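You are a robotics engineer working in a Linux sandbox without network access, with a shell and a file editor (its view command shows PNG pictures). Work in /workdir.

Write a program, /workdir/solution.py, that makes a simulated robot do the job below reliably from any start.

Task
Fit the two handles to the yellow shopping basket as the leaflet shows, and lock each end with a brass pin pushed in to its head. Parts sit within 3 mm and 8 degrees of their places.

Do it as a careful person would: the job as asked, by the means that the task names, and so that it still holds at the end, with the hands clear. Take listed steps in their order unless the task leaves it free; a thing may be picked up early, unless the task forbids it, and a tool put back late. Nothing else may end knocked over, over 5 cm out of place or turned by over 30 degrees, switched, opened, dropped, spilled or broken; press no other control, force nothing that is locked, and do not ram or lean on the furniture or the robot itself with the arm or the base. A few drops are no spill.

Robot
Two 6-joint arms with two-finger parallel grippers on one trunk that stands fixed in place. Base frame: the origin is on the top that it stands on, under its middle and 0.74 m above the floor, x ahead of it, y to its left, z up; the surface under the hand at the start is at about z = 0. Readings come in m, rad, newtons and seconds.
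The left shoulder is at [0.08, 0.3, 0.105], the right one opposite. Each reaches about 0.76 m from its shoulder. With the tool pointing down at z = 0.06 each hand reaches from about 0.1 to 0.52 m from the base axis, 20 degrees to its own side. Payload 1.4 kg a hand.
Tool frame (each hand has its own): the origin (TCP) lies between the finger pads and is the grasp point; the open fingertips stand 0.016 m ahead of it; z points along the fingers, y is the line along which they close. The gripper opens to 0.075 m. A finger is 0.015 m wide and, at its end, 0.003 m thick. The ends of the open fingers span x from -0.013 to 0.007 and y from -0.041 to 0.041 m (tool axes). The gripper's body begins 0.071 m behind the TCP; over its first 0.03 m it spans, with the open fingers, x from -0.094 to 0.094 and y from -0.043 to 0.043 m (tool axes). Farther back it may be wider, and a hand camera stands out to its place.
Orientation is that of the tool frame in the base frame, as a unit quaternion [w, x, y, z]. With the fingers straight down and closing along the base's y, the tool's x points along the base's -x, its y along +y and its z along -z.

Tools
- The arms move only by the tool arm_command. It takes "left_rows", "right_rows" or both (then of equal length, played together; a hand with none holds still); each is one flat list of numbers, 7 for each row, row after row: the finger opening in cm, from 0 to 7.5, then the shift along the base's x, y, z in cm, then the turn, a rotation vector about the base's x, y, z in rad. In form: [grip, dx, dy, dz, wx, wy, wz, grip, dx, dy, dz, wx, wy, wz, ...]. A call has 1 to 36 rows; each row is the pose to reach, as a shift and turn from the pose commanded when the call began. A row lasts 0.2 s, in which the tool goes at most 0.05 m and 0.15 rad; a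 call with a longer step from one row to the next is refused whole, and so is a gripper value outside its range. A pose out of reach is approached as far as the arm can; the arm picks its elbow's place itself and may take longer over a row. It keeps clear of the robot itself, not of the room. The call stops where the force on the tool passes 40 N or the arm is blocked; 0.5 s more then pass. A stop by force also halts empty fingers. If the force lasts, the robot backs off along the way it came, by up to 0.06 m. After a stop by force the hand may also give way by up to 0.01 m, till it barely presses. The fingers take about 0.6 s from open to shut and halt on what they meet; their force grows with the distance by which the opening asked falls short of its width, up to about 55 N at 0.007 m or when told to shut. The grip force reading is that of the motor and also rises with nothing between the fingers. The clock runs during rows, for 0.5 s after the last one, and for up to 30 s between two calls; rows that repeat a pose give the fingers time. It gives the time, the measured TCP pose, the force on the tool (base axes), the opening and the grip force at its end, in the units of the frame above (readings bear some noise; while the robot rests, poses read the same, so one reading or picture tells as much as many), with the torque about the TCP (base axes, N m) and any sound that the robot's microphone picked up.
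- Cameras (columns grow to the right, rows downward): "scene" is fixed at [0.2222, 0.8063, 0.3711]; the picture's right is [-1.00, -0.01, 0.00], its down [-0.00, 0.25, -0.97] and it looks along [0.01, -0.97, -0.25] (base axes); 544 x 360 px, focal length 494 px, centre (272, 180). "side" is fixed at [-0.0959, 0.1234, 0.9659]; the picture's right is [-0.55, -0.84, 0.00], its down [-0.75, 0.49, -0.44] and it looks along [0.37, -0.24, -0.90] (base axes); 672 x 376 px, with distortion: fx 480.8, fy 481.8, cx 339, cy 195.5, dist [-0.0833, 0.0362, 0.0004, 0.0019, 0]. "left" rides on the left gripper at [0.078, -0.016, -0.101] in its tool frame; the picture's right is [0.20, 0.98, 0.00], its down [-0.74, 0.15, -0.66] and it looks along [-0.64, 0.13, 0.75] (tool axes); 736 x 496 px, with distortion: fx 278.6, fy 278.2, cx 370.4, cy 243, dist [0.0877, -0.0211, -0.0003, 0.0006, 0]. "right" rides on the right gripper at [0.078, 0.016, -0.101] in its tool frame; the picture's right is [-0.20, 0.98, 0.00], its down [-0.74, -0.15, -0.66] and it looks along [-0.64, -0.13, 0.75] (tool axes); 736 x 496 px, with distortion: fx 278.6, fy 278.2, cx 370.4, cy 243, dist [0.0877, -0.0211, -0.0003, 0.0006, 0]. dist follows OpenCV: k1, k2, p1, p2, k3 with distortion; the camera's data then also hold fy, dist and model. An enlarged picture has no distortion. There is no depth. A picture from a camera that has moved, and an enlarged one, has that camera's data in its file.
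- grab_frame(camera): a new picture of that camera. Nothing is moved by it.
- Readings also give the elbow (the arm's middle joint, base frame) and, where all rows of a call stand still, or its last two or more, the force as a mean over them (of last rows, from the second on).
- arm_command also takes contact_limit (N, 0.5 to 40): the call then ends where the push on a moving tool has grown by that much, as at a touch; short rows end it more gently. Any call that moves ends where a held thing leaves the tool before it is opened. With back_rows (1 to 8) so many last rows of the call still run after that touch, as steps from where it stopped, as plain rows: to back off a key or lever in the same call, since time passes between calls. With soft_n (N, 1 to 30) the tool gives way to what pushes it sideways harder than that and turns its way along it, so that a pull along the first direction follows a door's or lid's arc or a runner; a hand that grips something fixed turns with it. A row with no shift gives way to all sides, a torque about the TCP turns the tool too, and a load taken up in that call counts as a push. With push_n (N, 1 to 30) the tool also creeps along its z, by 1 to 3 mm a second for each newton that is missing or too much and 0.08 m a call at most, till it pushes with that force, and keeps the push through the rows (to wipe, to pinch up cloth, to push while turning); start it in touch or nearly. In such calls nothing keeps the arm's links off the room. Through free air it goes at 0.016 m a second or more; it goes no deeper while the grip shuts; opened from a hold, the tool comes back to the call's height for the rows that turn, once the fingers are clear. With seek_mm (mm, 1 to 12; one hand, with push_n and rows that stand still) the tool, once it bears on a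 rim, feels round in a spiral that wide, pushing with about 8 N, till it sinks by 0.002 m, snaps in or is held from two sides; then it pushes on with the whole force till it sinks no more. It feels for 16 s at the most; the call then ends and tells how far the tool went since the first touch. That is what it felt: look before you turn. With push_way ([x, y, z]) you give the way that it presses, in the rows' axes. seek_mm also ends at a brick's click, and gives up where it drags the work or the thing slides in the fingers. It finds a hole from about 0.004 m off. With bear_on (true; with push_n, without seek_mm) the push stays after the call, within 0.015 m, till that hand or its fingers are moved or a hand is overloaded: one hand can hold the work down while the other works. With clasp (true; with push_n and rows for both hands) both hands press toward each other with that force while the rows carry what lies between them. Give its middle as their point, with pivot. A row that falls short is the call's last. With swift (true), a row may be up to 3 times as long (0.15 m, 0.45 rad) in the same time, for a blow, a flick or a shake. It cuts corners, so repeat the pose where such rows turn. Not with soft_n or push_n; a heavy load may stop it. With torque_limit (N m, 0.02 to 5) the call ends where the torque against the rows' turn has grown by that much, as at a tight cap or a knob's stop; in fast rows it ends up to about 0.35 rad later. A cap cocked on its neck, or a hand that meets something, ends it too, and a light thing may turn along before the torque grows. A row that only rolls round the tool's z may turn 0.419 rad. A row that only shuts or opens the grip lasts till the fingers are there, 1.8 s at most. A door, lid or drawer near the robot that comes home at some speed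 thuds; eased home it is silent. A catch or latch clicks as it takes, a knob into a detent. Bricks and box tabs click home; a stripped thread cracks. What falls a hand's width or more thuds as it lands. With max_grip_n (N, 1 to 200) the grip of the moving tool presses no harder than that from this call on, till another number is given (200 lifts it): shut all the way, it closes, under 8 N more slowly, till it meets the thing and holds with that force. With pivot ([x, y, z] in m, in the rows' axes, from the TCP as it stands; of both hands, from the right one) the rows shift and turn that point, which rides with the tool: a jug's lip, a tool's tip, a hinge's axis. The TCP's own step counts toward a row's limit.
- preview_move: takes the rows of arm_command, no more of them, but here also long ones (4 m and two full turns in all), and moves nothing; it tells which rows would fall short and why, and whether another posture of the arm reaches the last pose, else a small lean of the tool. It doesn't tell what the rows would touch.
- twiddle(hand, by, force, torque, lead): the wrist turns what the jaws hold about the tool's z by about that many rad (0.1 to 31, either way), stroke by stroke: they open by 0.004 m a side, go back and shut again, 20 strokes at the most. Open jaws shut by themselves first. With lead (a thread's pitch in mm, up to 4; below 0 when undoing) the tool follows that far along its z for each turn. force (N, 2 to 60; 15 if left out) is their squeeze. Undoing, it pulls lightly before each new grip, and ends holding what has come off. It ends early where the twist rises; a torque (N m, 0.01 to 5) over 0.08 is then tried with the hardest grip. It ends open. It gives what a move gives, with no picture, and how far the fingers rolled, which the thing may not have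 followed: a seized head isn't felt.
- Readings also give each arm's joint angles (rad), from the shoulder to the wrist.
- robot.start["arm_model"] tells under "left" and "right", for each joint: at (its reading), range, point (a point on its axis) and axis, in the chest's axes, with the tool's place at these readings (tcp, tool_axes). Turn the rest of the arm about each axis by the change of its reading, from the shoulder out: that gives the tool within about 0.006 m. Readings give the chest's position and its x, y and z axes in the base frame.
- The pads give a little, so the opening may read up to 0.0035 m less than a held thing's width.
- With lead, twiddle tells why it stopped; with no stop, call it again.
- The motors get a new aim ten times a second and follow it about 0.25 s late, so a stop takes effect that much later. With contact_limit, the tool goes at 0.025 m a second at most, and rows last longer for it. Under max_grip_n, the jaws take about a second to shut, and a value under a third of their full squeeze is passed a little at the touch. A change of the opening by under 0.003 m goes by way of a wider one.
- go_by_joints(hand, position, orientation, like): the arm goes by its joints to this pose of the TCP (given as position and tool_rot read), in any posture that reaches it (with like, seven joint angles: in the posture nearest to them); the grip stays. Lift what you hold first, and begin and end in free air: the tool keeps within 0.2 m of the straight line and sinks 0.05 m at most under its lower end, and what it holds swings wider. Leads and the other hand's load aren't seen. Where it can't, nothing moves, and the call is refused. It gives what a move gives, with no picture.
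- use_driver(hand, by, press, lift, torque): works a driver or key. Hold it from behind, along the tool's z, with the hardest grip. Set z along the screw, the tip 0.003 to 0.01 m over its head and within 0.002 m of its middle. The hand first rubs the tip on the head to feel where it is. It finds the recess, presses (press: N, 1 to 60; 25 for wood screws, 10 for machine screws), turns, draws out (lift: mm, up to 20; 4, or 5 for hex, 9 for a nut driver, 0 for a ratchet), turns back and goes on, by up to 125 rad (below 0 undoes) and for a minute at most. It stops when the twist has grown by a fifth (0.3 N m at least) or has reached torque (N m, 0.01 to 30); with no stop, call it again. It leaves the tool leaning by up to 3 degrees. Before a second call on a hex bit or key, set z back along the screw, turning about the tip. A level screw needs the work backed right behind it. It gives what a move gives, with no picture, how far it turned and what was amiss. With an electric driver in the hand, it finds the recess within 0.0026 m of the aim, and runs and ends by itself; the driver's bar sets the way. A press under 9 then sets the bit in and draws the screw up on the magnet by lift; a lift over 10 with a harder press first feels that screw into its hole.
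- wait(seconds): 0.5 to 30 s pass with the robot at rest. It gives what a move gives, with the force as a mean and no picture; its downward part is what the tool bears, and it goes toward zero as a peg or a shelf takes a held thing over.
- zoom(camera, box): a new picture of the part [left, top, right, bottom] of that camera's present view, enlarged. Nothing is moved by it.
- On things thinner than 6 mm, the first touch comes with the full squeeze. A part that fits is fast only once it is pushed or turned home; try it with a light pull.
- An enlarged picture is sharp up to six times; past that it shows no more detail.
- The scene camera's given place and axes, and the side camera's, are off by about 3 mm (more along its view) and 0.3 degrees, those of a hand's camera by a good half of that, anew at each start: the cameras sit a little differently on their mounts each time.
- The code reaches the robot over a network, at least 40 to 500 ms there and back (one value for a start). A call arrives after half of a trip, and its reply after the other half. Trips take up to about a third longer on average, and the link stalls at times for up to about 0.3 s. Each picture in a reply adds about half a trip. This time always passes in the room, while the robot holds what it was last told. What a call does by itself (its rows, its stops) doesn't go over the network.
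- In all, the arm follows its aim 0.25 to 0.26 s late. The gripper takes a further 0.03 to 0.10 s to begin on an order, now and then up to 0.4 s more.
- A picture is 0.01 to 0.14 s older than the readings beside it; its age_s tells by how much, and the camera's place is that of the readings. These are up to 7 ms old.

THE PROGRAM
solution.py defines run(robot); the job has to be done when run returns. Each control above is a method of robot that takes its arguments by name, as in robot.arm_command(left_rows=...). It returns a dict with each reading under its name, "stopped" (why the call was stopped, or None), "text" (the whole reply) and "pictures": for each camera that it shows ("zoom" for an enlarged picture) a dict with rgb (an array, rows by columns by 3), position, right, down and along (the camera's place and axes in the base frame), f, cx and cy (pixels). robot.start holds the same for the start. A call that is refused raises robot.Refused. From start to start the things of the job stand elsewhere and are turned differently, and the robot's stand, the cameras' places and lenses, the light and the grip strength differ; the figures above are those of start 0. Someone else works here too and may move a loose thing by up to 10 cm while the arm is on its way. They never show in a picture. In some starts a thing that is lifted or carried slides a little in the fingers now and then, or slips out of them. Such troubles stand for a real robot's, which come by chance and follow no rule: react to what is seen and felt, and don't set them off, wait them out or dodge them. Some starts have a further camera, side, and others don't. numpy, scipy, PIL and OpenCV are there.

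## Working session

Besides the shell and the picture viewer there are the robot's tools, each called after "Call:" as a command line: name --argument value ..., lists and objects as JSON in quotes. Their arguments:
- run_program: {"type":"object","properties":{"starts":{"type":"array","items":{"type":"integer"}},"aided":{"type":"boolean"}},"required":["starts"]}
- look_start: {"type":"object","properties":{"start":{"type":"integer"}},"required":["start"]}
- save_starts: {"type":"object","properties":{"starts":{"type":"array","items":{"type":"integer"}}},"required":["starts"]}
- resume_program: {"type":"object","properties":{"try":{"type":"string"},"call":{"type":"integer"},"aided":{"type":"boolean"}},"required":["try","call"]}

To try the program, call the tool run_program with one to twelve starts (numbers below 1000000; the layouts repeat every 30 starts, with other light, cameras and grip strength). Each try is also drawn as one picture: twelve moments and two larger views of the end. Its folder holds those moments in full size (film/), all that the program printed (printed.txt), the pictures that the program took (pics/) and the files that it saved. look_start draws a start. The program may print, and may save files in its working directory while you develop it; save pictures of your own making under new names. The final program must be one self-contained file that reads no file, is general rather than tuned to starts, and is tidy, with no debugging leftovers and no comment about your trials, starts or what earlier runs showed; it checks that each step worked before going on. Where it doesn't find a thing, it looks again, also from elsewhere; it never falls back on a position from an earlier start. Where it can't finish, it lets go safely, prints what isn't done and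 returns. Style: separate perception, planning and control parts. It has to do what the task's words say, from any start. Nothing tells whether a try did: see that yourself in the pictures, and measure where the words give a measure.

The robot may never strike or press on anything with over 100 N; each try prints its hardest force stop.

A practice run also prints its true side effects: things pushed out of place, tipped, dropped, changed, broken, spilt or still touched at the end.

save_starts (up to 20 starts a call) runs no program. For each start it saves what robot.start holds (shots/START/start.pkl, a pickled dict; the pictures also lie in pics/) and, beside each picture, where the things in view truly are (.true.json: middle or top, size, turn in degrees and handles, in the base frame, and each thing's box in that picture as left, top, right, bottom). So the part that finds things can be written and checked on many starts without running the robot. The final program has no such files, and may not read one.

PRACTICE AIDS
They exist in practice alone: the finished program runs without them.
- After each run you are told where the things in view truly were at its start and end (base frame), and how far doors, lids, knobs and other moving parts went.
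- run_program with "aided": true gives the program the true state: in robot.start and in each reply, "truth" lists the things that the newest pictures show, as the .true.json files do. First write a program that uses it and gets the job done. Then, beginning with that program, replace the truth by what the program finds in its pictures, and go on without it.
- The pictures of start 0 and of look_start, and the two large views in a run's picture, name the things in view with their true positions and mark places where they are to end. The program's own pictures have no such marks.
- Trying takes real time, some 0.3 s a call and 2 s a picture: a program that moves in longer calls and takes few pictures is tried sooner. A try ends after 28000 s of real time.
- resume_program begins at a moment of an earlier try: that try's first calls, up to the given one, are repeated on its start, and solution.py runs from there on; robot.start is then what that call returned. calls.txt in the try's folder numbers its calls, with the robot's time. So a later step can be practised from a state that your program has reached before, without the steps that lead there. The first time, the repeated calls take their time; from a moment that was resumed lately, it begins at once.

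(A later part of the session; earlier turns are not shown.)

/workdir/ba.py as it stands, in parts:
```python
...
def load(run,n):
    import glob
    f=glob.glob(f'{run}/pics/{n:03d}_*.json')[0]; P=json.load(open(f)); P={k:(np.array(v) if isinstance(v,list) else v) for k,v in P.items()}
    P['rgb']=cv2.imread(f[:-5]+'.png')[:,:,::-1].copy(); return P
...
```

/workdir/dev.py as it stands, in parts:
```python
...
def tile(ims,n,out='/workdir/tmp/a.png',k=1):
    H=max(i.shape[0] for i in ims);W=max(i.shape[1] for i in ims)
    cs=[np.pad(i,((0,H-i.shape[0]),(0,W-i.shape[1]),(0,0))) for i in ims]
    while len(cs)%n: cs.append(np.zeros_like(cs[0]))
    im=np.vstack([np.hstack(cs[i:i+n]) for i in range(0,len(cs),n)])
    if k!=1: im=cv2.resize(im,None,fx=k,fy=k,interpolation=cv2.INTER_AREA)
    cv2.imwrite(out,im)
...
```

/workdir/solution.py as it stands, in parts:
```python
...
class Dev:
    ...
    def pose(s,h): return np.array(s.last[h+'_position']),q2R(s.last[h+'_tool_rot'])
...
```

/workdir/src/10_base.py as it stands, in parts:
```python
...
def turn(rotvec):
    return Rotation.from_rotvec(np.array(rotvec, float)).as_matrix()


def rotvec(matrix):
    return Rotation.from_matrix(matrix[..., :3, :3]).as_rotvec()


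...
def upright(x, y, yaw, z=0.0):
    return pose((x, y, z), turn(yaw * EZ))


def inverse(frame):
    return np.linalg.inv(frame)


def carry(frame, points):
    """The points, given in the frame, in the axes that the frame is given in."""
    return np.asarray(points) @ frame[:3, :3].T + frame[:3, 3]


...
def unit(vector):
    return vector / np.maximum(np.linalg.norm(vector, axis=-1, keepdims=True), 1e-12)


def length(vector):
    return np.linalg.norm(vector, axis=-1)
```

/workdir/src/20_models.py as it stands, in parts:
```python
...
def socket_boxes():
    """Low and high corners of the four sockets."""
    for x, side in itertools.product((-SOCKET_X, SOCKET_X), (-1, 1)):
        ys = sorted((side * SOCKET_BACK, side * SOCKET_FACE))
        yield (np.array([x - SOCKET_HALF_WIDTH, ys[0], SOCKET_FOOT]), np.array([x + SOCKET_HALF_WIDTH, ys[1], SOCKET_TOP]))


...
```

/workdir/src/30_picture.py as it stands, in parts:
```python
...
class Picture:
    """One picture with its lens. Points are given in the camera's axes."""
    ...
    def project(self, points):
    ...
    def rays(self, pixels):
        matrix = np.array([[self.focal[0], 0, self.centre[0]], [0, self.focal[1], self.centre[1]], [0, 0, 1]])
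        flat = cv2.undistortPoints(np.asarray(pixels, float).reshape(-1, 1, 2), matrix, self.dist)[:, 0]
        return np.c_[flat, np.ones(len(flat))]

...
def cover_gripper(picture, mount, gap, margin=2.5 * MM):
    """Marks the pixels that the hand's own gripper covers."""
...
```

View /workdir/tmp/a.png

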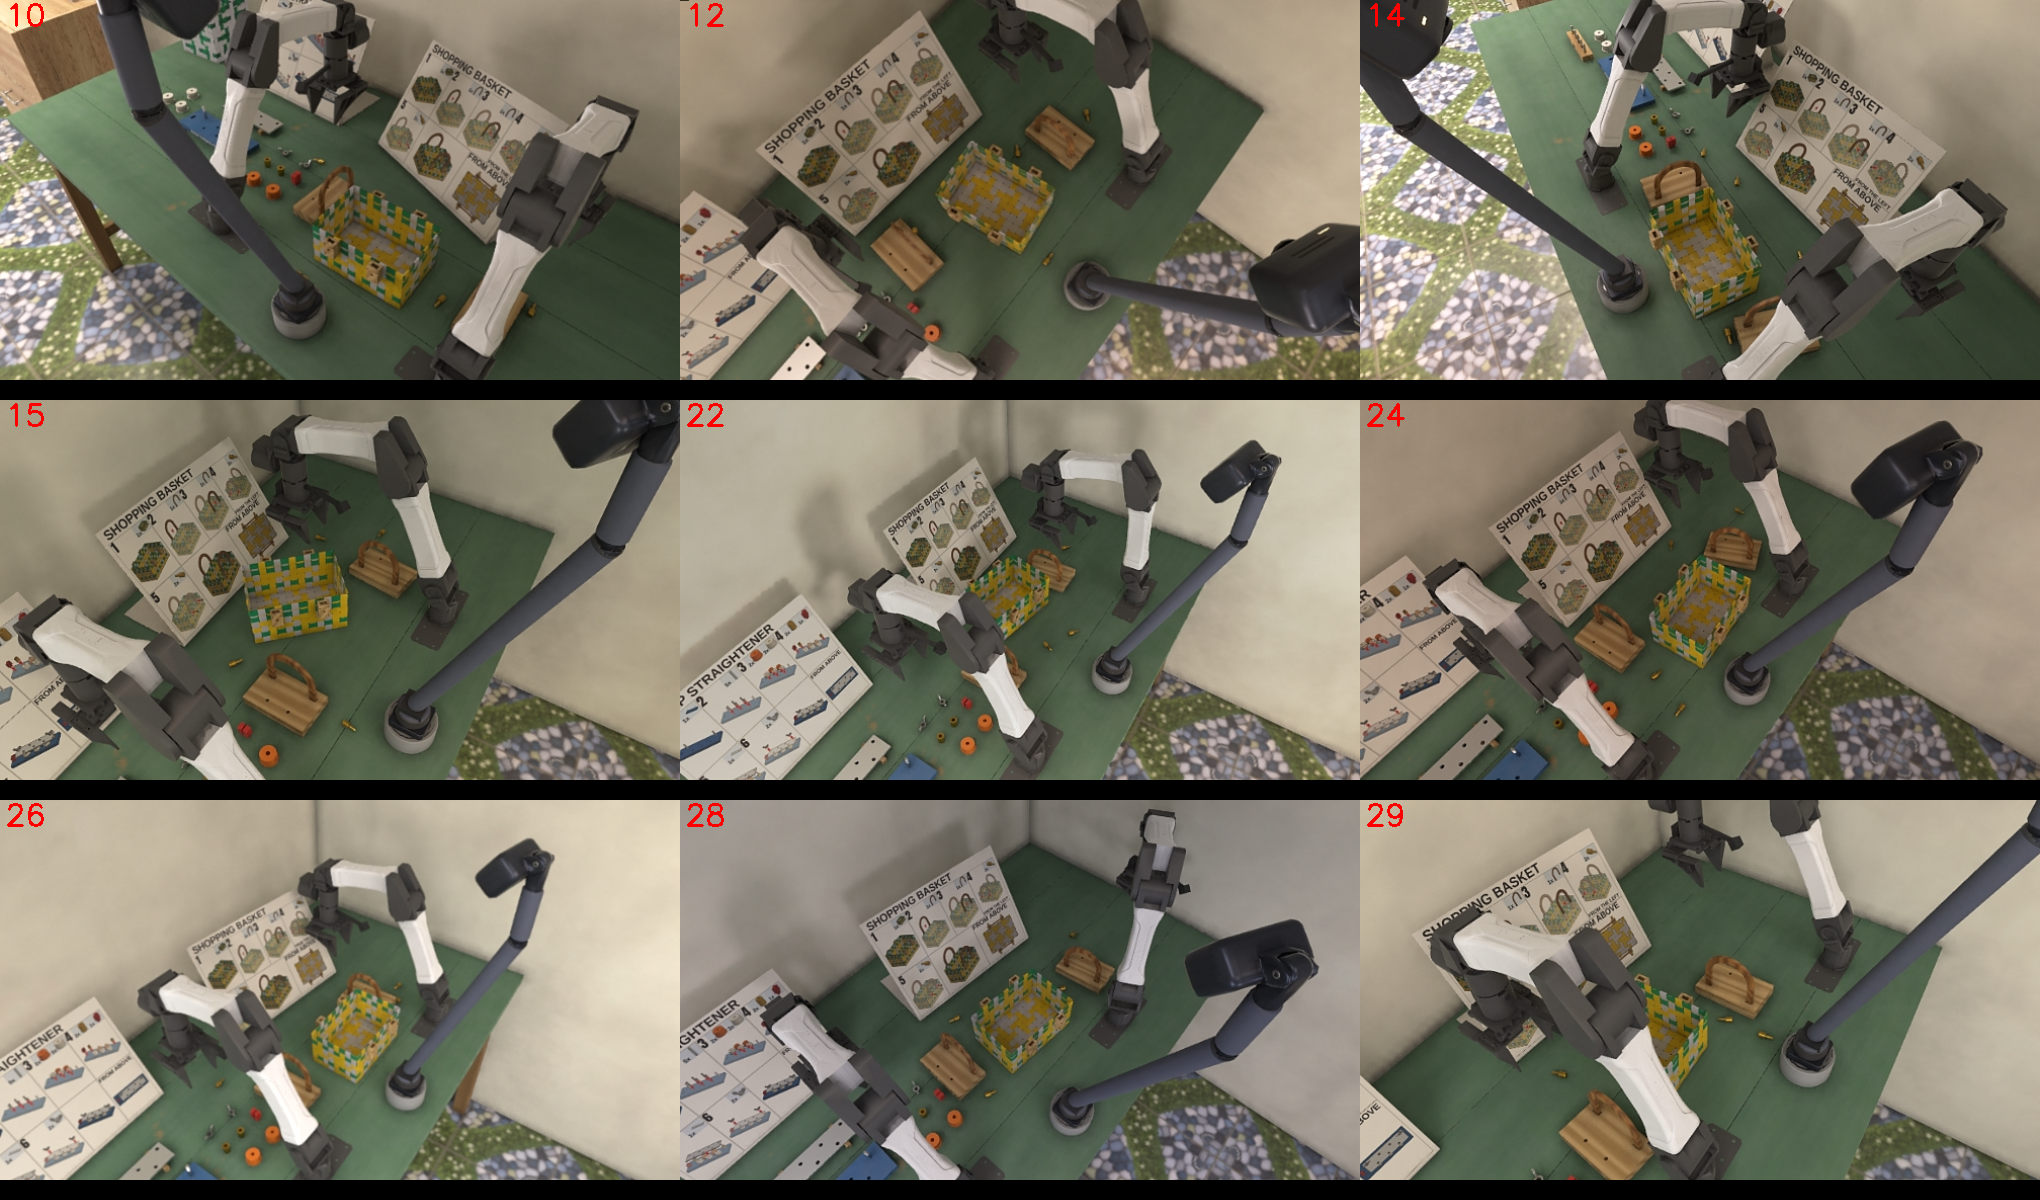

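```bash
cd /workdir; cat > t.py <<'E'
from dev import *
d=pickle.load(open('shots/4/start.pkl','rb')); P=Picture(d['pictures']['side']); C=P.place
def bp(u,v,z): 
    u=(u-680)*672/680; v=(v-400)*672/680
    r=C[:3,:3]@P.rays([(u,v)])[0]; return C[:3,3]+r*(z-C[2,3])/r[2]
for n,a in dict(postL=(1029,684,.04),postR=(1078,684,.04),postF=(1053,660,.04),plate1=(872,660,0),plate2=(958,655,0),plate3=(960,686,0),plate4=(872,694,0),leafL=(915,518,0),leafR=(1093,500,0)).items(): print(n,bp(*a))
E
python3 t.py
cat > src/50_kinematics.py <<'E'

# =============================================================================
# Planning: the arms' geometry
# =============================================================================

SIDES = {"left": 1.0, "right": -1.0}
# Joints: azimuth, shoulder, elbow, wrist pitch, wrist lean, roll.
JOINT_LOW = np.array([-2.0, -1.536, 0.035, -1.536, -1.536, -2.059])
JOINT_HIGH = np.array([2.0, 2.059, 3.054, 1.536, 1.536, 2.059])
UPPER_ARM, FOREARM, WRIST_DROP = 0.264, np.array([0.245, 0, 0.06]), 0.074
WRIST_TO_TCP = np.array([0.044, 0, 0.1662])
FINGERS_DOWN = np.diag([-1.0, 1.0, -1.0])
JOINT_OFFSETS = np.array([(0, 0, 0), (0.02, 0, 0.105), (0, 0, UPPER_ARM), FOREARM, (0, 0, -WRIST_DROP), (0, 0, 0)])
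JOINT_AXES = (2, 1, 1, 1, 0, 2)
JOINT_ZEROS = np.array([0, 0, np.pi / 2, np.pi / 2, 0, 0])


def arm_base(side):
    return np.array([0.06, 0.3 * side, 0.0])


def link_frames(side, joints):
    """Frames of the six links and of the tool, for joint angles of any array shape."""
    angles = np.asarray(joints) - JOINT_ZEROS
    frame = np.broadcast_to(pose(arm_base(side)), (*angles.shape[:-1], 4, 4))
    frames = []
    for index, axis in enumerate(JOINT_AXES):
        step = np.tile(pose(JOINT_OFFSETS[index]), (*angles.shape[:-1], 1, 1))
        a, b = (axis + 1) % 3, (axis + 2) % 3
        step[..., a, a] = step[..., b, b] = np.cos(angles[..., index])
        step[..., b, a] = np.sin(angles[..., index])
        step[..., a, b] = -step[..., b, a]
        frame = frame @ step
        frames.append(frame)
    return [*frames, frame @ pose(FINGERS_DOWN @ WRIST_TO_TCP, FINGERS_DOWN)]


def tool_frame(side, joints):
    return link_frames(side, joints)[-1]


def joints_for(side, tools):
    """Joint angles, elbow up, for tool poses of any array shape; not a number where out of reach."""
    wrist = tools[..., :3, 3] - tools[..., :3, :3] @ WRIST_TO_TCP - arm_base(side)
    azimuth = np.arctan2(wrist[..., 1], wrist[..., 0])
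    rows = tools[..., :3, :3] @ FINGERS_DOWN
    cos, sin = np.cos(azimuth)[..., None], np.sin(azimuth)[..., None]
    ahead, aside = cos * rows[..., 0, :] + sin * rows[..., 1, :], cos * rows[..., 1, :] - sin * rows[..., 0, :]
    lean = -np.arcsin(np.clip(aside[..., 2], -1, 1))
    pitch, roll = np.arctan2(ahead[..., 2], rows[..., 2, 2]), np.arctan2(aside[..., 0], aside[..., 1])
    out = length(wrist[..., :2]) - JOINT_OFFSETS[1, 0] + WRIST_DROP * np.sin(pitch)
    up = wrist[..., 2] - JOINT_OFFSETS[1, 2] + WRIST_DROP * np.cos(pitch)
    span = np.hypot(out, up)
    spread = (UPPER_ARM ** 2 + span ** 2 - FOREARM @ FOREARM) / (2 * UPPER_ARM * span)
    shoulder = np.arctan2(out, up) - np.arccos(np.where(np.abs(spread) < 0.99, spread, np.nan))
    rise = np.arctan2(up - UPPER_ARM * np.cos(shoulder), out - UPPER_ARM * np.sin(shoulder))
    elbow = np.arctan2(FOREARM[2], FOREARM[0]) - rise - shoulder + np.pi / 2
    return np.stack([azimuth, shoulder, elbow, pitch + np.pi - shoulder - elbow, lean, roll], -1)


def joint_room(joints):
    """The smallest distance of any joint from its end; below zero where out of reach."""
    return np.nan_to_num(np.minimum(joints - JOINT_LOW, JOINT_HIGH - joints).min(-1), nan=-1.0)


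def hull_points(pieces, spacing):
    """Points along all lines between the corners of each convex piece, thinned to about the spacing."""
    blend = np.linspace(0, 1, 21)[:, None, None, None]
    cloud = np.concatenate([(blend * piece[:, None] + (1 - blend) * piece).reshape(-1, 3) for piece in pieces])
    kept, gaps = [], np.full(len(cloud), np.inf)
    for point in np.concatenate(pieces):
        if len(kept) == 0 or length(np.array(kept) - point).min() > 2 * MM:
            kept.append(point)
            gaps = np.minimum(gaps, length(cloud - point))
    while gaps.max() > spacing:
        kept.append(cloud[gaps.argmax()])
        gaps = np.minimum(gaps, length(cloud - kept[-1]))
    return np.array(kept)


def beads(start, end, count, radius):
    return np.c_[np.linspace(start, end, count), np.full(count, radius)]


FINGER_POINTS = np.r_[hull_points(FINGER_PIECES[:1], 6 * MM), hull_points([*FINGER_PIECES[1:], CARRIAGE], 14 * MM)]
PALM_POINTS = hull_points([PALM], 18 * MM)
# Balls (x, y, z, radius) that fill each link, by the link's index.
LINK_BALLS = {1: beads((0, 0, 0.03), (0, 0, UPPER_ARM), 6, 0.042),
              2: beads((0.04, 0, 0.06), FOREARM, 6, 0.037),
              3: np.r_[beads((0.035, 0, -0.025), (0.055, 0, -0.074), 2, 0.035), beads((0.07, 0, -0.074), 0, 1, 0.033)]}


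def hand_balls(side, gap):
    """Balls that make up the hand, in tool axes: fingers first."""
    finger = FINGER_POINTS + gap / 2 * EY
    camera = (0.086, -0.0176 * side, -0.11)
    return np.r_[np.c_[np.r_[finger, finger * (1, -1, 1), PALM_POINTS], np.zeros(2 * len(finger) + len(PALM_POINTS))],
                 beads((-0.044, 0, -0.11), (-0.044, 0, -0.185), 4, 0.032), beads((-0.08, 0, -0.105), 0, 1, 0.022),
                 beads((-0.005, 0, -0.11), camera, 9, 0.007), beads(camera, 0, 1, 0.019)]


def placed(frames, balls):
    """Balls given in the frames (N, 4, 4), in base axes: (N, M, 4)."""
    centres = balls[:, :3] @ frames[:, :3, :3].transpose(0, 2, 1) + frames[:, None, :3, 3]
    return np.concatenate([centres, np.broadcast_to(balls[:, 3:], (*centres.shape[:2], 1))], -1)

E
cat > src/52_paths.py <<'E'

# =============================================================================
# Planning: room to move
# =============================================================================

@dataclass
class Box:
    frame: np.ndarray
    half: np.ndarray

    def distance(self, points):
        beyond = np.abs((points - self.frame[:3, 3]) @ self.frame[:3, :3]) - self.half
        return length(np.maximum(beyond, 0)) + np.minimum(beyond.max(-1), 0)


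def box_between(frame, low, high):
    low, high = np.array(low, float), np.array(high, float)
    return Box(frame @ pose((low + high) / 2), np.abs(high - low) / 2)


def box_along(start, end, half_width):
    start, end = np.array(start, float), np.array(end, float)
    along = unit(end - start)
    across = unit(np.cross(along, EX if abs(along[0]) < 0.9 else EY))
    return Box(pose((start + end) / 2, np.c_[along, across, np.cross(along, across)]),
               np.array([length(end - start) / 2, half_width, half_width]))


def basket_boxes(frame):
    x, y = BASKET_HALF + 2.5 * MM
    walls = [((-x, side * y, 0), (x, side * (y - 5 * MM), BASKET_HEIGHT)) for side in (-1, 1)]
    walls += [((side * x, -y, 0), (side * (x - 5 * MM), y, BASKET_HEIGHT)) for side in (-1, 1)]
    return [box_between(frame, *ends) for ends in [*walls, *socket_boxes()]]


def robot_boxes():
    """The post and the arms' feet."""
    feet = [box_between(pose(arm_base(side)), (-0.045, -0.04, 0), (0.05, 0.04, 0.14)) for side in (-1, 1)]
    plates = [box_between(pose(arm_base(side)), (-0.037, -0.1, 0), (0.037, 0.1, 0.006)) for side in (-1, 1)]
    post = [box_between(upright(0, 0, yaw), (-0.046, -0.028, 0), (0.046, 0.028, 0.09)) for yaw in np.radians([0, 60, 120])]
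    return [*feet, *plates, *post, box_along((0, 0, 0.05), (-0.17, 0, 0.55), 0.025)]


def arm_boxes(side, joints, gap):
    """A resting arm as an obstacle for the other one."""
    frames = link_frames(side, joints)
    shoulder, elbow, wrist, hand = (frames[index][:3, 3] for index in (1, 2, 3, 4))
    wide = max(0.045, gap / 2 + 0.027)
    tool = frames[-1]
    return [box_along(shoulder, elbow, 0.04), box_along(carry(frames[2], (0, 0, 0.05)), wrist, 0.038),
            box_between(frames[3], (-0.035, -0.036, -0.105), (0.1, 0.036, 0.035)),
            box_along(hand, carry(tool, (-0.044, 0, -0.08)), 0.032),
            box_between(tool, (-0.095, -wide, -0.12), (0.008, wide, -0.03)),
            box_between(tool, (-0.052, -gap / 2 - 0.017, -0.03), (0.006, gap / 2 + 0.017, 0.016)),
            box_along(carry(tool, (0, 0, -0.11)), carry(tool, (0.105, -0.02 * side, -0.11)), 0.018)]


@dataclass
class Space:
    """What one arm has to keep clear of, with its opening and the balls of what it carries."""
    side: float
    boxes: list
    gap: float
    load: np.ndarray = field(default_factory=lambda: np.zeros((0, 4)))

    def room(self, joints, enough=0.03, near_tips=0.0):
        """The distance to the nearest obstacle for each set of joint angles, up to enough.

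        Fingertips and what they hold are guided by sight, so near_tips is credited to them.
        """
        joints = np.atleast_2d(joints)
        result = np.full(len(joints), -1.0)
        valid = np.flatnonzero(joint_room(joints) > 0)
        for chunk in np.array_split(valid, len(valid) // 200 + 1) if len(valid) else ():
            result[chunk] = self._room(joints[chunk], enough, near_tips)
        return result

    def _room(self, joints, enough, near_tips):
        frames = link_frames(self.side, joints)
        hand = hand_balls(self.side, self.gap)
        hand[:, 3] -= near_tips * np.clip(1.3 - length(hand[:, [0, 2]]) / 0.06, 0, 1)
        hand = placed(frames[-1], np.r_[hand, self.load - (0, 0, 0, near_tips)])
        upper, fore, wrist = (placed(frames[index], balls) for index, balls in LINK_BALLS.items())
        balls = np.concatenate([hand, wrist, fore, upper[:, 2:]], 1)
        room = np.minimum(enough, (balls[..., 2] - balls[..., 3]).min(1))
        coarse = hand[:, ::3]
        for link in (upper, fore[:, :5]):
            apart = length(coarse[:, :, None, :3] - link[:, None, :, :3]) - coarse[:, :, None, 3] - link[:, None, :, 3]
            room = np.minimum(room, apart.min((1, 2)))
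        centres = np.ascontiguousarray(balls[..., :3], np.float32)
        for box in self.boxes:
            span = np.abs(box.frame[:3, :3]) @ box.half + enough
            rows, columns = np.nonzero(np.abs(centres[..., 2] - box.frame[2, 3]) < span[2] + balls[0, :, 3])
            near = (np.abs(centres[rows, columns, :2] - box.frame[:2, 3]) < span[:2] + balls[0, columns, 3:]).all(-1)
            rows, columns = rows[near], columns[near]
            np.minimum.at(room, rows, box.distance(centres[rows, columns]) - balls[0, columns, 3])
        return room

    def joints(self, tools):
        return joints_for(self.side, tools)

    def passable(self, start, end, margin):
        count = int(np.abs((end - start) * JOINT_LEVERS).sum() / 0.012) + 2
        way = np.linspace(start, end, count)
        return all(self.room(part, margin).min() >= margin for part in (way[::5], way))

    def path(self, start, goal, margin, rng):
        """Corners of a free way through joint space, or None."""
        margin = min(margin, self.room([start, goal], margin).min() - 1.5 * MM)
        if self.passable(start, goal, margin):
            return [start, goal]
        trees = [[(start, None)], [(goal, None)]]
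        for attempt in range(500):
            grown, other = trees[attempt % 2], trees[1 - attempt % 2]
            near = start + rng.random() * (goal - start)
            aim = near + rng.normal(size=6) * (0.3, 0.35, 0.35, 0.4, 0.4, 0.5) - (0, 0.15, 0.35, 0.1, 0, 0)
            aim = np.clip(aim, JOINT_LOW + 0.08, JOINT_HIGH - 0.08)
            if self.room(aim, margin)[0] < margin or not self._link(grown, aim, margin) or not self._link(other, aim, margin):
                continue
            halves = [self._branch(tree) for tree in trees]
            return self._shortened(halves[0][::-1] + halves[1][1:], margin)
        return None

    def _link(self, tree, aim, margin):
        order = np.argsort([length((node - aim) * JOINT_LEVERS) for node, _ in tree])
        for index in order[:2]:
            if self.passable(tree[index][0], aim, margin):
                tree.append((aim, index))
                return True
        return False

    @staticmethod
    def _branch(tree):
        index, nodes = len(tree) - 1, []
        while index is not None:
            node, index = tree[index]
            nodes.append(node)
        return nodes

    def _shortened(self, corners, margin):
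        for index in range(len(corners) - 2, 0, -1):
            before, corner, after = corners[index - 1:index + 2]
            if self.passable(before, after, margin):
                del corners[index]
                continue
            closer = (before + after) / 4 + corner / 2
            if self.passable(before, closer, margin) and self.passable(closer, after, margin):
                corners[index] = closer
        return corners


JOINT_LEVERS = np.array([0.35, 0.35, 0.3, 0.22, 0.16, 0.11])


def between(start, end, count):
    """Poses on the straight line from one pose to another, both included."""
    spin = rotvec(end @ inverse(start))
    return np.array([pose(start[:3, 3] + share * (end[:3, 3] - start[:3, 3]), turn(share * spin) @ start[:3, :3])
                     for share in np.linspace(0, 1, count + 1)])


def camera_poses(eye, target):
    """Camera poses at the eye that look at the target, at every roll."""
    along = unit(np.array(target, float) - eye)
    right = unit(np.cross(along, EX if abs(along[0]) < 0.9 else EY))
    base = np.c_[right, np.cross(along, right), along]
    return np.array([pose(eye, base @ turn(roll * EZ)) for roll in np.radians(np.arange(0, 360, 10))])

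E
cat > src/70_arm.py <<'E'

# =============================================================================
# Control: one arm
# =============================================================================

class Stuck(Exception):
    """A step did not work."""


OPEN = 0.075


class Arm:
    """Moves one arm and takes its camera's pictures. Poses are those of the readings."""

    def __init__(self, robot, name):
        self.robot, self.name, self.side = robot, name, SIDES[name]
        self.read(robot.start)
        self.opening = min(OPEN, self.gap)
        self.mount = inverse(self.tool) @ Picture(robot.start["pictures"][name]).place

    def read(self, reply):
        w, *xyz = reply[f"{self.name}_tool_rot"]
        self.tool = pose(reply[f"{self.name}_position"], Rotation.from_quat([*xyz, w]).as_matrix())
        self.joints = joints_for(self.side, self.tool)
        self.gap = reply[f"{self.name}_finger_gap"]
        self.force = np.array(reply[f"{self.name}_contact_force"])
        self.reply = reply

    def rows(self, origin, poses):
        steps = [(self.opening * 100, *(100 * (p[:3, 3] - origin[:3, 3])), *rotvec(p @ inverse(origin))) for p in poses]
        return {f"{self.name}_rows": [round(float(value), 5) for step in steps for value in step]}

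    def follow(self, poses, **options):
        """Plays the poses as rows. Tells whether all of them were played."""
        origin, poses = self.tool, list(poses)
        while poses:
            turns = length(rotvec(np.array(poses[:36]) @ inverse(origin)))
            count = int(np.argmax(np.r_[turns > 2.4, True]))
            self.read(self.robot.arm_command(**self.rows(origin, poses[:count]), **options))
            if self.reply["stopped"] or any("out of reach" in key for key in self.reply):
                return False
            origin, poses = poses[count - 1], poses[count:]
        return True

    def allows(self, poses):
        """Whether the robot itself would follow the poses."""
        poses = [poses[index] for index in np.unique(np.linspace(0, len(poses) - 1, 36).astype(int))]
        try:
            reply = self.robot.preview_move(**self.rows(self.tool, poses))
        except self.robot.Refused:
            return True
        return not any("fall short" in key for key in reply)

    def along_joints(self, corners, speed=1.0):
        """Poses one row apart on a way through joint space, slower at both of its ends."""
        fine = np.concatenate([np.linspace(a, b, 200) for a, b in zip(corners, corners[1:])])
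        tools = tool_frame(self.side, fine)
        effort = np.maximum.reduce([length(np.diff(tools[:, :3, 3], axis=0)) / 0.04,
                                    length(rotvec(tools[1:] @ inverse(tools[:-1]))) / 0.13,
                                    np.abs(np.diff(fine, axis=0)).max(1) / 0.16]) / speed
        done = np.r_[0, np.cumsum(effort)]
        marks = np.linspace(0, done[-1], int(done[-1]) + 2)
        marks = np.sort(np.r_[marks[1:], marks[1] / 3, marks[-1] - marks[1] / 3])
        return tools[np.minimum(np.searchsorted(done, marks), len(tools) - 1)]

    def line(self, goal, step=0.015, **options):
        count = max(length(goal[:3, 3] - self.tool[:3, 3]) / step, length(rotvec(goal @ inverse(self.tool))) / 0.08)
        return self.follow(between(self.tool, goal, int(count) + 1)[1:], **options)

    def settle(self, goal, within=0.6 * MM, tries=4):
        """Corrects what friction leaves between the tool and the goal."""
        for _ in range(tries):
            if length(goal[:3, 3] - self.tool[:3, 3]) < within and length(rotvec(goal @ inverse(self.tool))) < 0.02:
                break
            self.line(goal)

    def grip(self, opening, **options):
        self.opening = float(np.clip(opening, 0, OPEN))
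        self.follow([self.tool], **options)

    def picture(self):
        return self._picture(self.robot.grab_frame(camera=self.name)["pictures"][self.name])

    def zoom(self, whole, points, margin=8):
        """An enlarged picture of the points (camera axes); whole is a plain picture of this camera."""
        pixels = whole.project(np.asarray(points))
        size = np.array([whole.width, whole.height], float)
        low, high = np.clip(pixels.min(0) - margin, 0, size), np.clip(pixels.max(0) + margin, 0, size)
        half = size / 2 * np.clip(((high - low) / size).max(), 1 / 6, 0.9)
        middle = np.clip((low + high) / 2, half, size - half)
        box = [int(round(value)) for value in (*(middle - half), *(middle + half))]
        return self._picture(self.robot.zoom(camera=self.name, box=box)["pictures"]["zoom"])

    def _picture(self, data):
        picture = Picture(data)
        cover_gripper(picture, self.mount, self.gap)
        return picture

E
cat > devrun.py <<'E'

import pickle
np.set_printoptions(precision=4,suppress=True,linewidth=160)
class Tap:
    """development wrapper: records every call"""
    def __init__(s,robot): s.r=robot; s.start=robot.start; s.Refused=robot.Refused; s.log=[]; s.last={k:v for k,v in robot.start.items() if k not in('pictures','text','arm_model')}; s.truth=robot.start.get('truth'); s.n=0; s.note=''
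    def __getattr__(s,name):
        def call(**kw):
            s.n+=1
            r=getattr(s.r,name)(**kw)
            if 'left_position' in r: s.last={k:v for k,v in r.items() if k not in('pictures','text','truth')}
            if r.get('truth'): s.truth=r['truth']
            if r.get('stopped') or any('out of reach' in k or 'short' in k for k in r): print('   [call',s.n,name,r.get('stopped'),[r[k] for k in r if 'out of reach' in k or 'short' in k],']')
            s.log.append(dict(n=s.n,name=name,kw=kw,read=s.last,truth=r.get('truth'),text=r['text'],note=s.note))
            return r
        return call
    def save(s): pickle.dump(s.log,open('dump.pkl','wb'))
def things(t,name): return [x for x in t if x['name']==name]
def tframe(x,z=0): return upright(x['centre'][0],x['centre'][1],np.radians(x['yaw']+90),z)
def truth_boxes(t,skip=()):
    B=robot_boxes()
    for x in t:
        if any(x is k for k in skip): continue
        f=upright(x['centre'][0],x['centre'][1],np.radians(x['yaw']),x['centre'][2]); h=np.array(x['size'])/2
        if x['name']=='shopping basket': B+=basket_boxes(tframe(x))
        elif x['name']=='brass pin': B.append(Box(f,np.array([.015,.015,.006])))
        elif x['name']=='leaflet': B.append(Box(f@pose((0,-.0965,-.133),turn(-.47*EX))@pose((0,.01,.15)),np.array([.21,.01,.15])))
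        else: B.append(Box(f,h))
    return B
RNG=np.random.default_rng(0)
def goq(arm,space,q,margin=0.015):
    path=space.path(arm.joints,q,margin,RNG)
    if path is None: print('no path'); return False
    P=arm.along_joints(path)
    if not arm.allows(P): return False
    return arm.follow(P)
def ori(yaw,tilt=0,side=0): return turn([0,0,np.radians(yaw)])@turn([0,-np.radians(tilt),0])@turn([np.radians(side),0,0])@FINGERS_DOWN
E
cat > exp.py <<'E'
def run(robot):
    robot=Tap(robot); t=robot.truth
    try: go(robot,t)
    finally: robot.save()
def go(robot,t):
    arms={h:Arm(robot,h) for h in SIDES}
    W=truth_boxes(t)+[box_between(upright(0.188,-0.155,np.radians(-6)),(-.072,-.045,0),(.072,.045,.024))]
    def space(h): o=arms['right' if h=='left' else 'left']; return Space(arms[h].side,W+arm_boxes(o.side,o.joints,o.gap),arms[h].gap)
    def park(h): return goq(arms[h],space(h),joints_for(SIDES[h],pose((0.33,0.3*SIDES[h],0.27),ori(0,35))))
    for h in SIDES: park(h)
    for h,a in arms.items():
        a.grip(0.011); n=0
        while n<22:
            eye=np.array([0.25,0.06+0.1*a.side,0.3])+RNG.uniform(-1,1,3)*(0.17,0.22,0.16)
            cams=camera_poses(eye,np.array([0.29,0.06,0.05]))@pose((0,0,0),turn(-0.3*EX))
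            q=joints_for(a.side,cams@inverse(a.mount)); sp=space(h); ok=np.flatnonzero((joint_room(q)>0.1)&(sp.room(q)>0.025))
            if not len(ok) or length(eye-(0.29,0.06,0.05))<0.2: continue
            q=q[RNG.choice(ok)]
            if goq(a,sp,q): a.picture(); n+=1
            else: print('refused',h,q)
        park(h)
E
cat > build.sh <<'E'
#!/bin/sh
cd /workdir; cat src/*.py devrun.py ${1:-exp.py} > solution.py; python3 -m py_compile solution.py
E
chmod +x build.sh; ./build.sh; cat > t.py <<'E'
from dev import *
import time
exec(open('devrun.py').read())
print(len(FINGER_POINTS),len(PALM_POINTS),len(hand_balls(1,0.01)))
q=np.array([-0.007,0.447,1.356,1.358,-0.0048,0.005]); T=tool_frame(1,q); print(T,joints_for(1,T))
t=json.load(open('shots/4/pics/000_scene.true.json'))['things']
sp=Space(1,truth_boxes(t),0.075); t0=time.time(); print(sp.room(q), sp.room(np.tile(q,(1000,1)))[:2],time.time()-t0)
t0=time.time(); print(sp.path(q,joints_for(1,pose((0.3,-0.1,0.1),ori(-50,20))),0.015,RNG),time.time()-t0)
E
python3 t.py
```

```text
postL [0.005  0.0514 0.04  ]
postR [-0.0076 -0.0518  0.04  ]
postF [ 0.049  -0.0058  0.04  ]
plate1 [0.0987 0.3952 0.    ]
plate2 [0.0874 0.2006 0.    ]
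plate3 [0.019  0.2028 0.    ]
plate4 [0.0237 0.3999 0.    ]
leafL [0.4234 0.2738 0.    ]
leafR [ 0.417  -0.1553  0.    ]
75 47 212
[[-0.9998  0.0019 -0.0194  0.3977]
 [ 0.002   1.     -0.0047  0.2966]
 [ 0.0194 -0.0047 -0.9998  0.1058]
 [ 0.      0.      0.      1.    ]] [-0.007   0.447   1.356   1.358  -0.0048  0.005 ]
[0.0066] [0.0066 0.0066] 0.5140011310577393
[array([-0.007 ,  0.447 ,  1.356 ,  1.358 , -0.0048,  0.005 ]), array([-0.745 ,  0.2612,  0.9123,  1.1414, -0.4327,  0.0415]), array([-1.0358,  0.627 ,  1.0963,  1.0735,  0.0556,  0.1534])] 0.1387476921081543
```

```bash
cd /workdir; ls; ls src runs; wc -l src/*.py devrun.py exp.py dev.py; cat exp.py devrun.py
```

```text
__pycache__
ba.py
build.sh
cat.py
crop.py
dev.py
devrun.py
exp.py
kin_fit.py
lib0.py
lib1.py
mont.py
pics
runs
shots
solution.py
src
start0
summ.py
t.py
tmp
runs:
003_start0
004_start4
005_start0
006_start4
007_start4

src:
10_base.py
20_models.py
30_picture.py
32_basket.py
50_kinematics.py
52_paths.py
70_arm.py
   73 src/10_base.py
   62 src/20_models.py
  130 src/30_picture.py
  133 src/32_basket.py
  106 src/50_kinematics.py
  168 src/52_paths.py
   99 src/70_arm.py
   37 devrun.py
   21 exp.py
   30 dev.py
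  859 total
def run(robot):
    robot=Tap(robot); t=robot.truth
    try: go(robot,t)
    finally: robot.save()
def go(robot,t):
    arms={h:Arm(robot,h) for h in SIDES}
    W=truth_boxes(t)+[box_between(upright(0.188,-0.155,np.radians(-6)),(-.072,-.045,0),(.072,.045,.024))]
    def space(h): o=arms['right' if h=='left' else 'left']; return Space(arms[h].side,W+arm_boxes(o.side,o.joints,o.gap),arms[h].gap)
    def park(h): return goq(arms[h],space(h),joints_for(SIDES[h],pose((0.33,0.3*SIDES[h],0.27),ori(0,35))))
    for h in SIDES: park(h)
    for h,a in arms.items():
        a.grip(0.011); n=0
        while n<22:
            eye=np.array([0.25,0.06+0.1*a.side,0.3])+RNG.uniform(-1,1,3)*(0.17,0.22,0.16)
            cams=camera_poses(eye,np.array([0.29,0.06,0.05]))@pose((0,0,0),turn(-0.3*EX))
            q=joints_for(a.side,cams@inverse(a.mount)); sp=space(h); ok=np.flatnonzero((joint_room(q)>0.1)&(sp.room(q)>0.025))
            if not len(ok) or length(eye-(0.29,0.06,0.05))<0.2: continue
            q=q[RNG.choice(ok)]
            if goq(a,sp,q): a.picture(); n+=1
            else: print('refused',h,q)
        park(h)

import pickle
np.set_printoptions(precision=4,suppress=True,linewidth=160)
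class Tap:
    """development wrapper: records every call"""
    def __init__(s,robot): s.r=robot; s.start=robot.start; s.Refused=robot.Refused; s.log=[]; s.last={k:v for k,v in robot.start.items() if k not in('pictures','text','arm_model')}; s.truth=robot.start.get('truth'); s.n=0; s.note=''
    def __getattr__(s,name):
        def call(**kw):
            s.n+=1
            r=getattr(s.r,name)(**kw)
            if 'left_position' in r: s.last={k:v for k,v in r.items() if k not in('pictures','text','truth')}
            if r.get('truth'): s.truth=r['truth']
            if r.get('stopped') or any('out of reach' in k or 'short' in k for k in r): print('   [call',s.n,name,r.get('stopped'),[r[k] for k in r if 'out of reach' in k or 'short' in k],']')
            s.log.append(dict(n=s.n,name=name,kw=kw,read=s.last,truth=r.get('truth'),text=r['text'],note=s.note))
            return r
        return call
    def save(s): pickle.dump(s.log,open('dump.pkl','wb'))
def things(t,name): return [x for x in t if x['name']==name]
def tframe(x,z=0): return upright(x['centre'][0],x['centre'][1],np.radians(x['yaw']+90),z)
def truth_boxes(t,skip=()):
    B=robot_boxes()
    for x in t:
        if any(x is k for k in skip): continue
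        f=upright(x['centre'][0],x['centre'][1],np.radians(x['yaw']),x['centre'][2]); h=np.array(x['size'])/2
        if x['name']=='shopping basket': B+=basket_boxes(tframe(x))
        elif x['name']=='brass pin': B.append(Box(f,np.array([.015,.015,.006])))
        elif x['name']=='leaflet': B.append(Box(f@pose((0,-.0965,-.133),turn(-.47*EX))@pose((0,.01,.15)),np.array([.21,.01,.15])))
        else: B.append(Box(f,h))
    return B
RNG=np.random.default_rng(0)
def goq(arm,space,q,margin=0.015):
    path=space.path(arm.joints,q,margin,RNG)
    if path is None: print('no path'); return False
    P=arm.along_joints(path)
    if not arm.allows(P): return False
    return arm.follow(P)
def ori(yaw,tilt=0,side=0): return turn([0,0,np.radians(yaw)])@turn([0,-np.radians(tilt),0])@turn([np.radians(side),0,0])@FINGERS_DOWN
```

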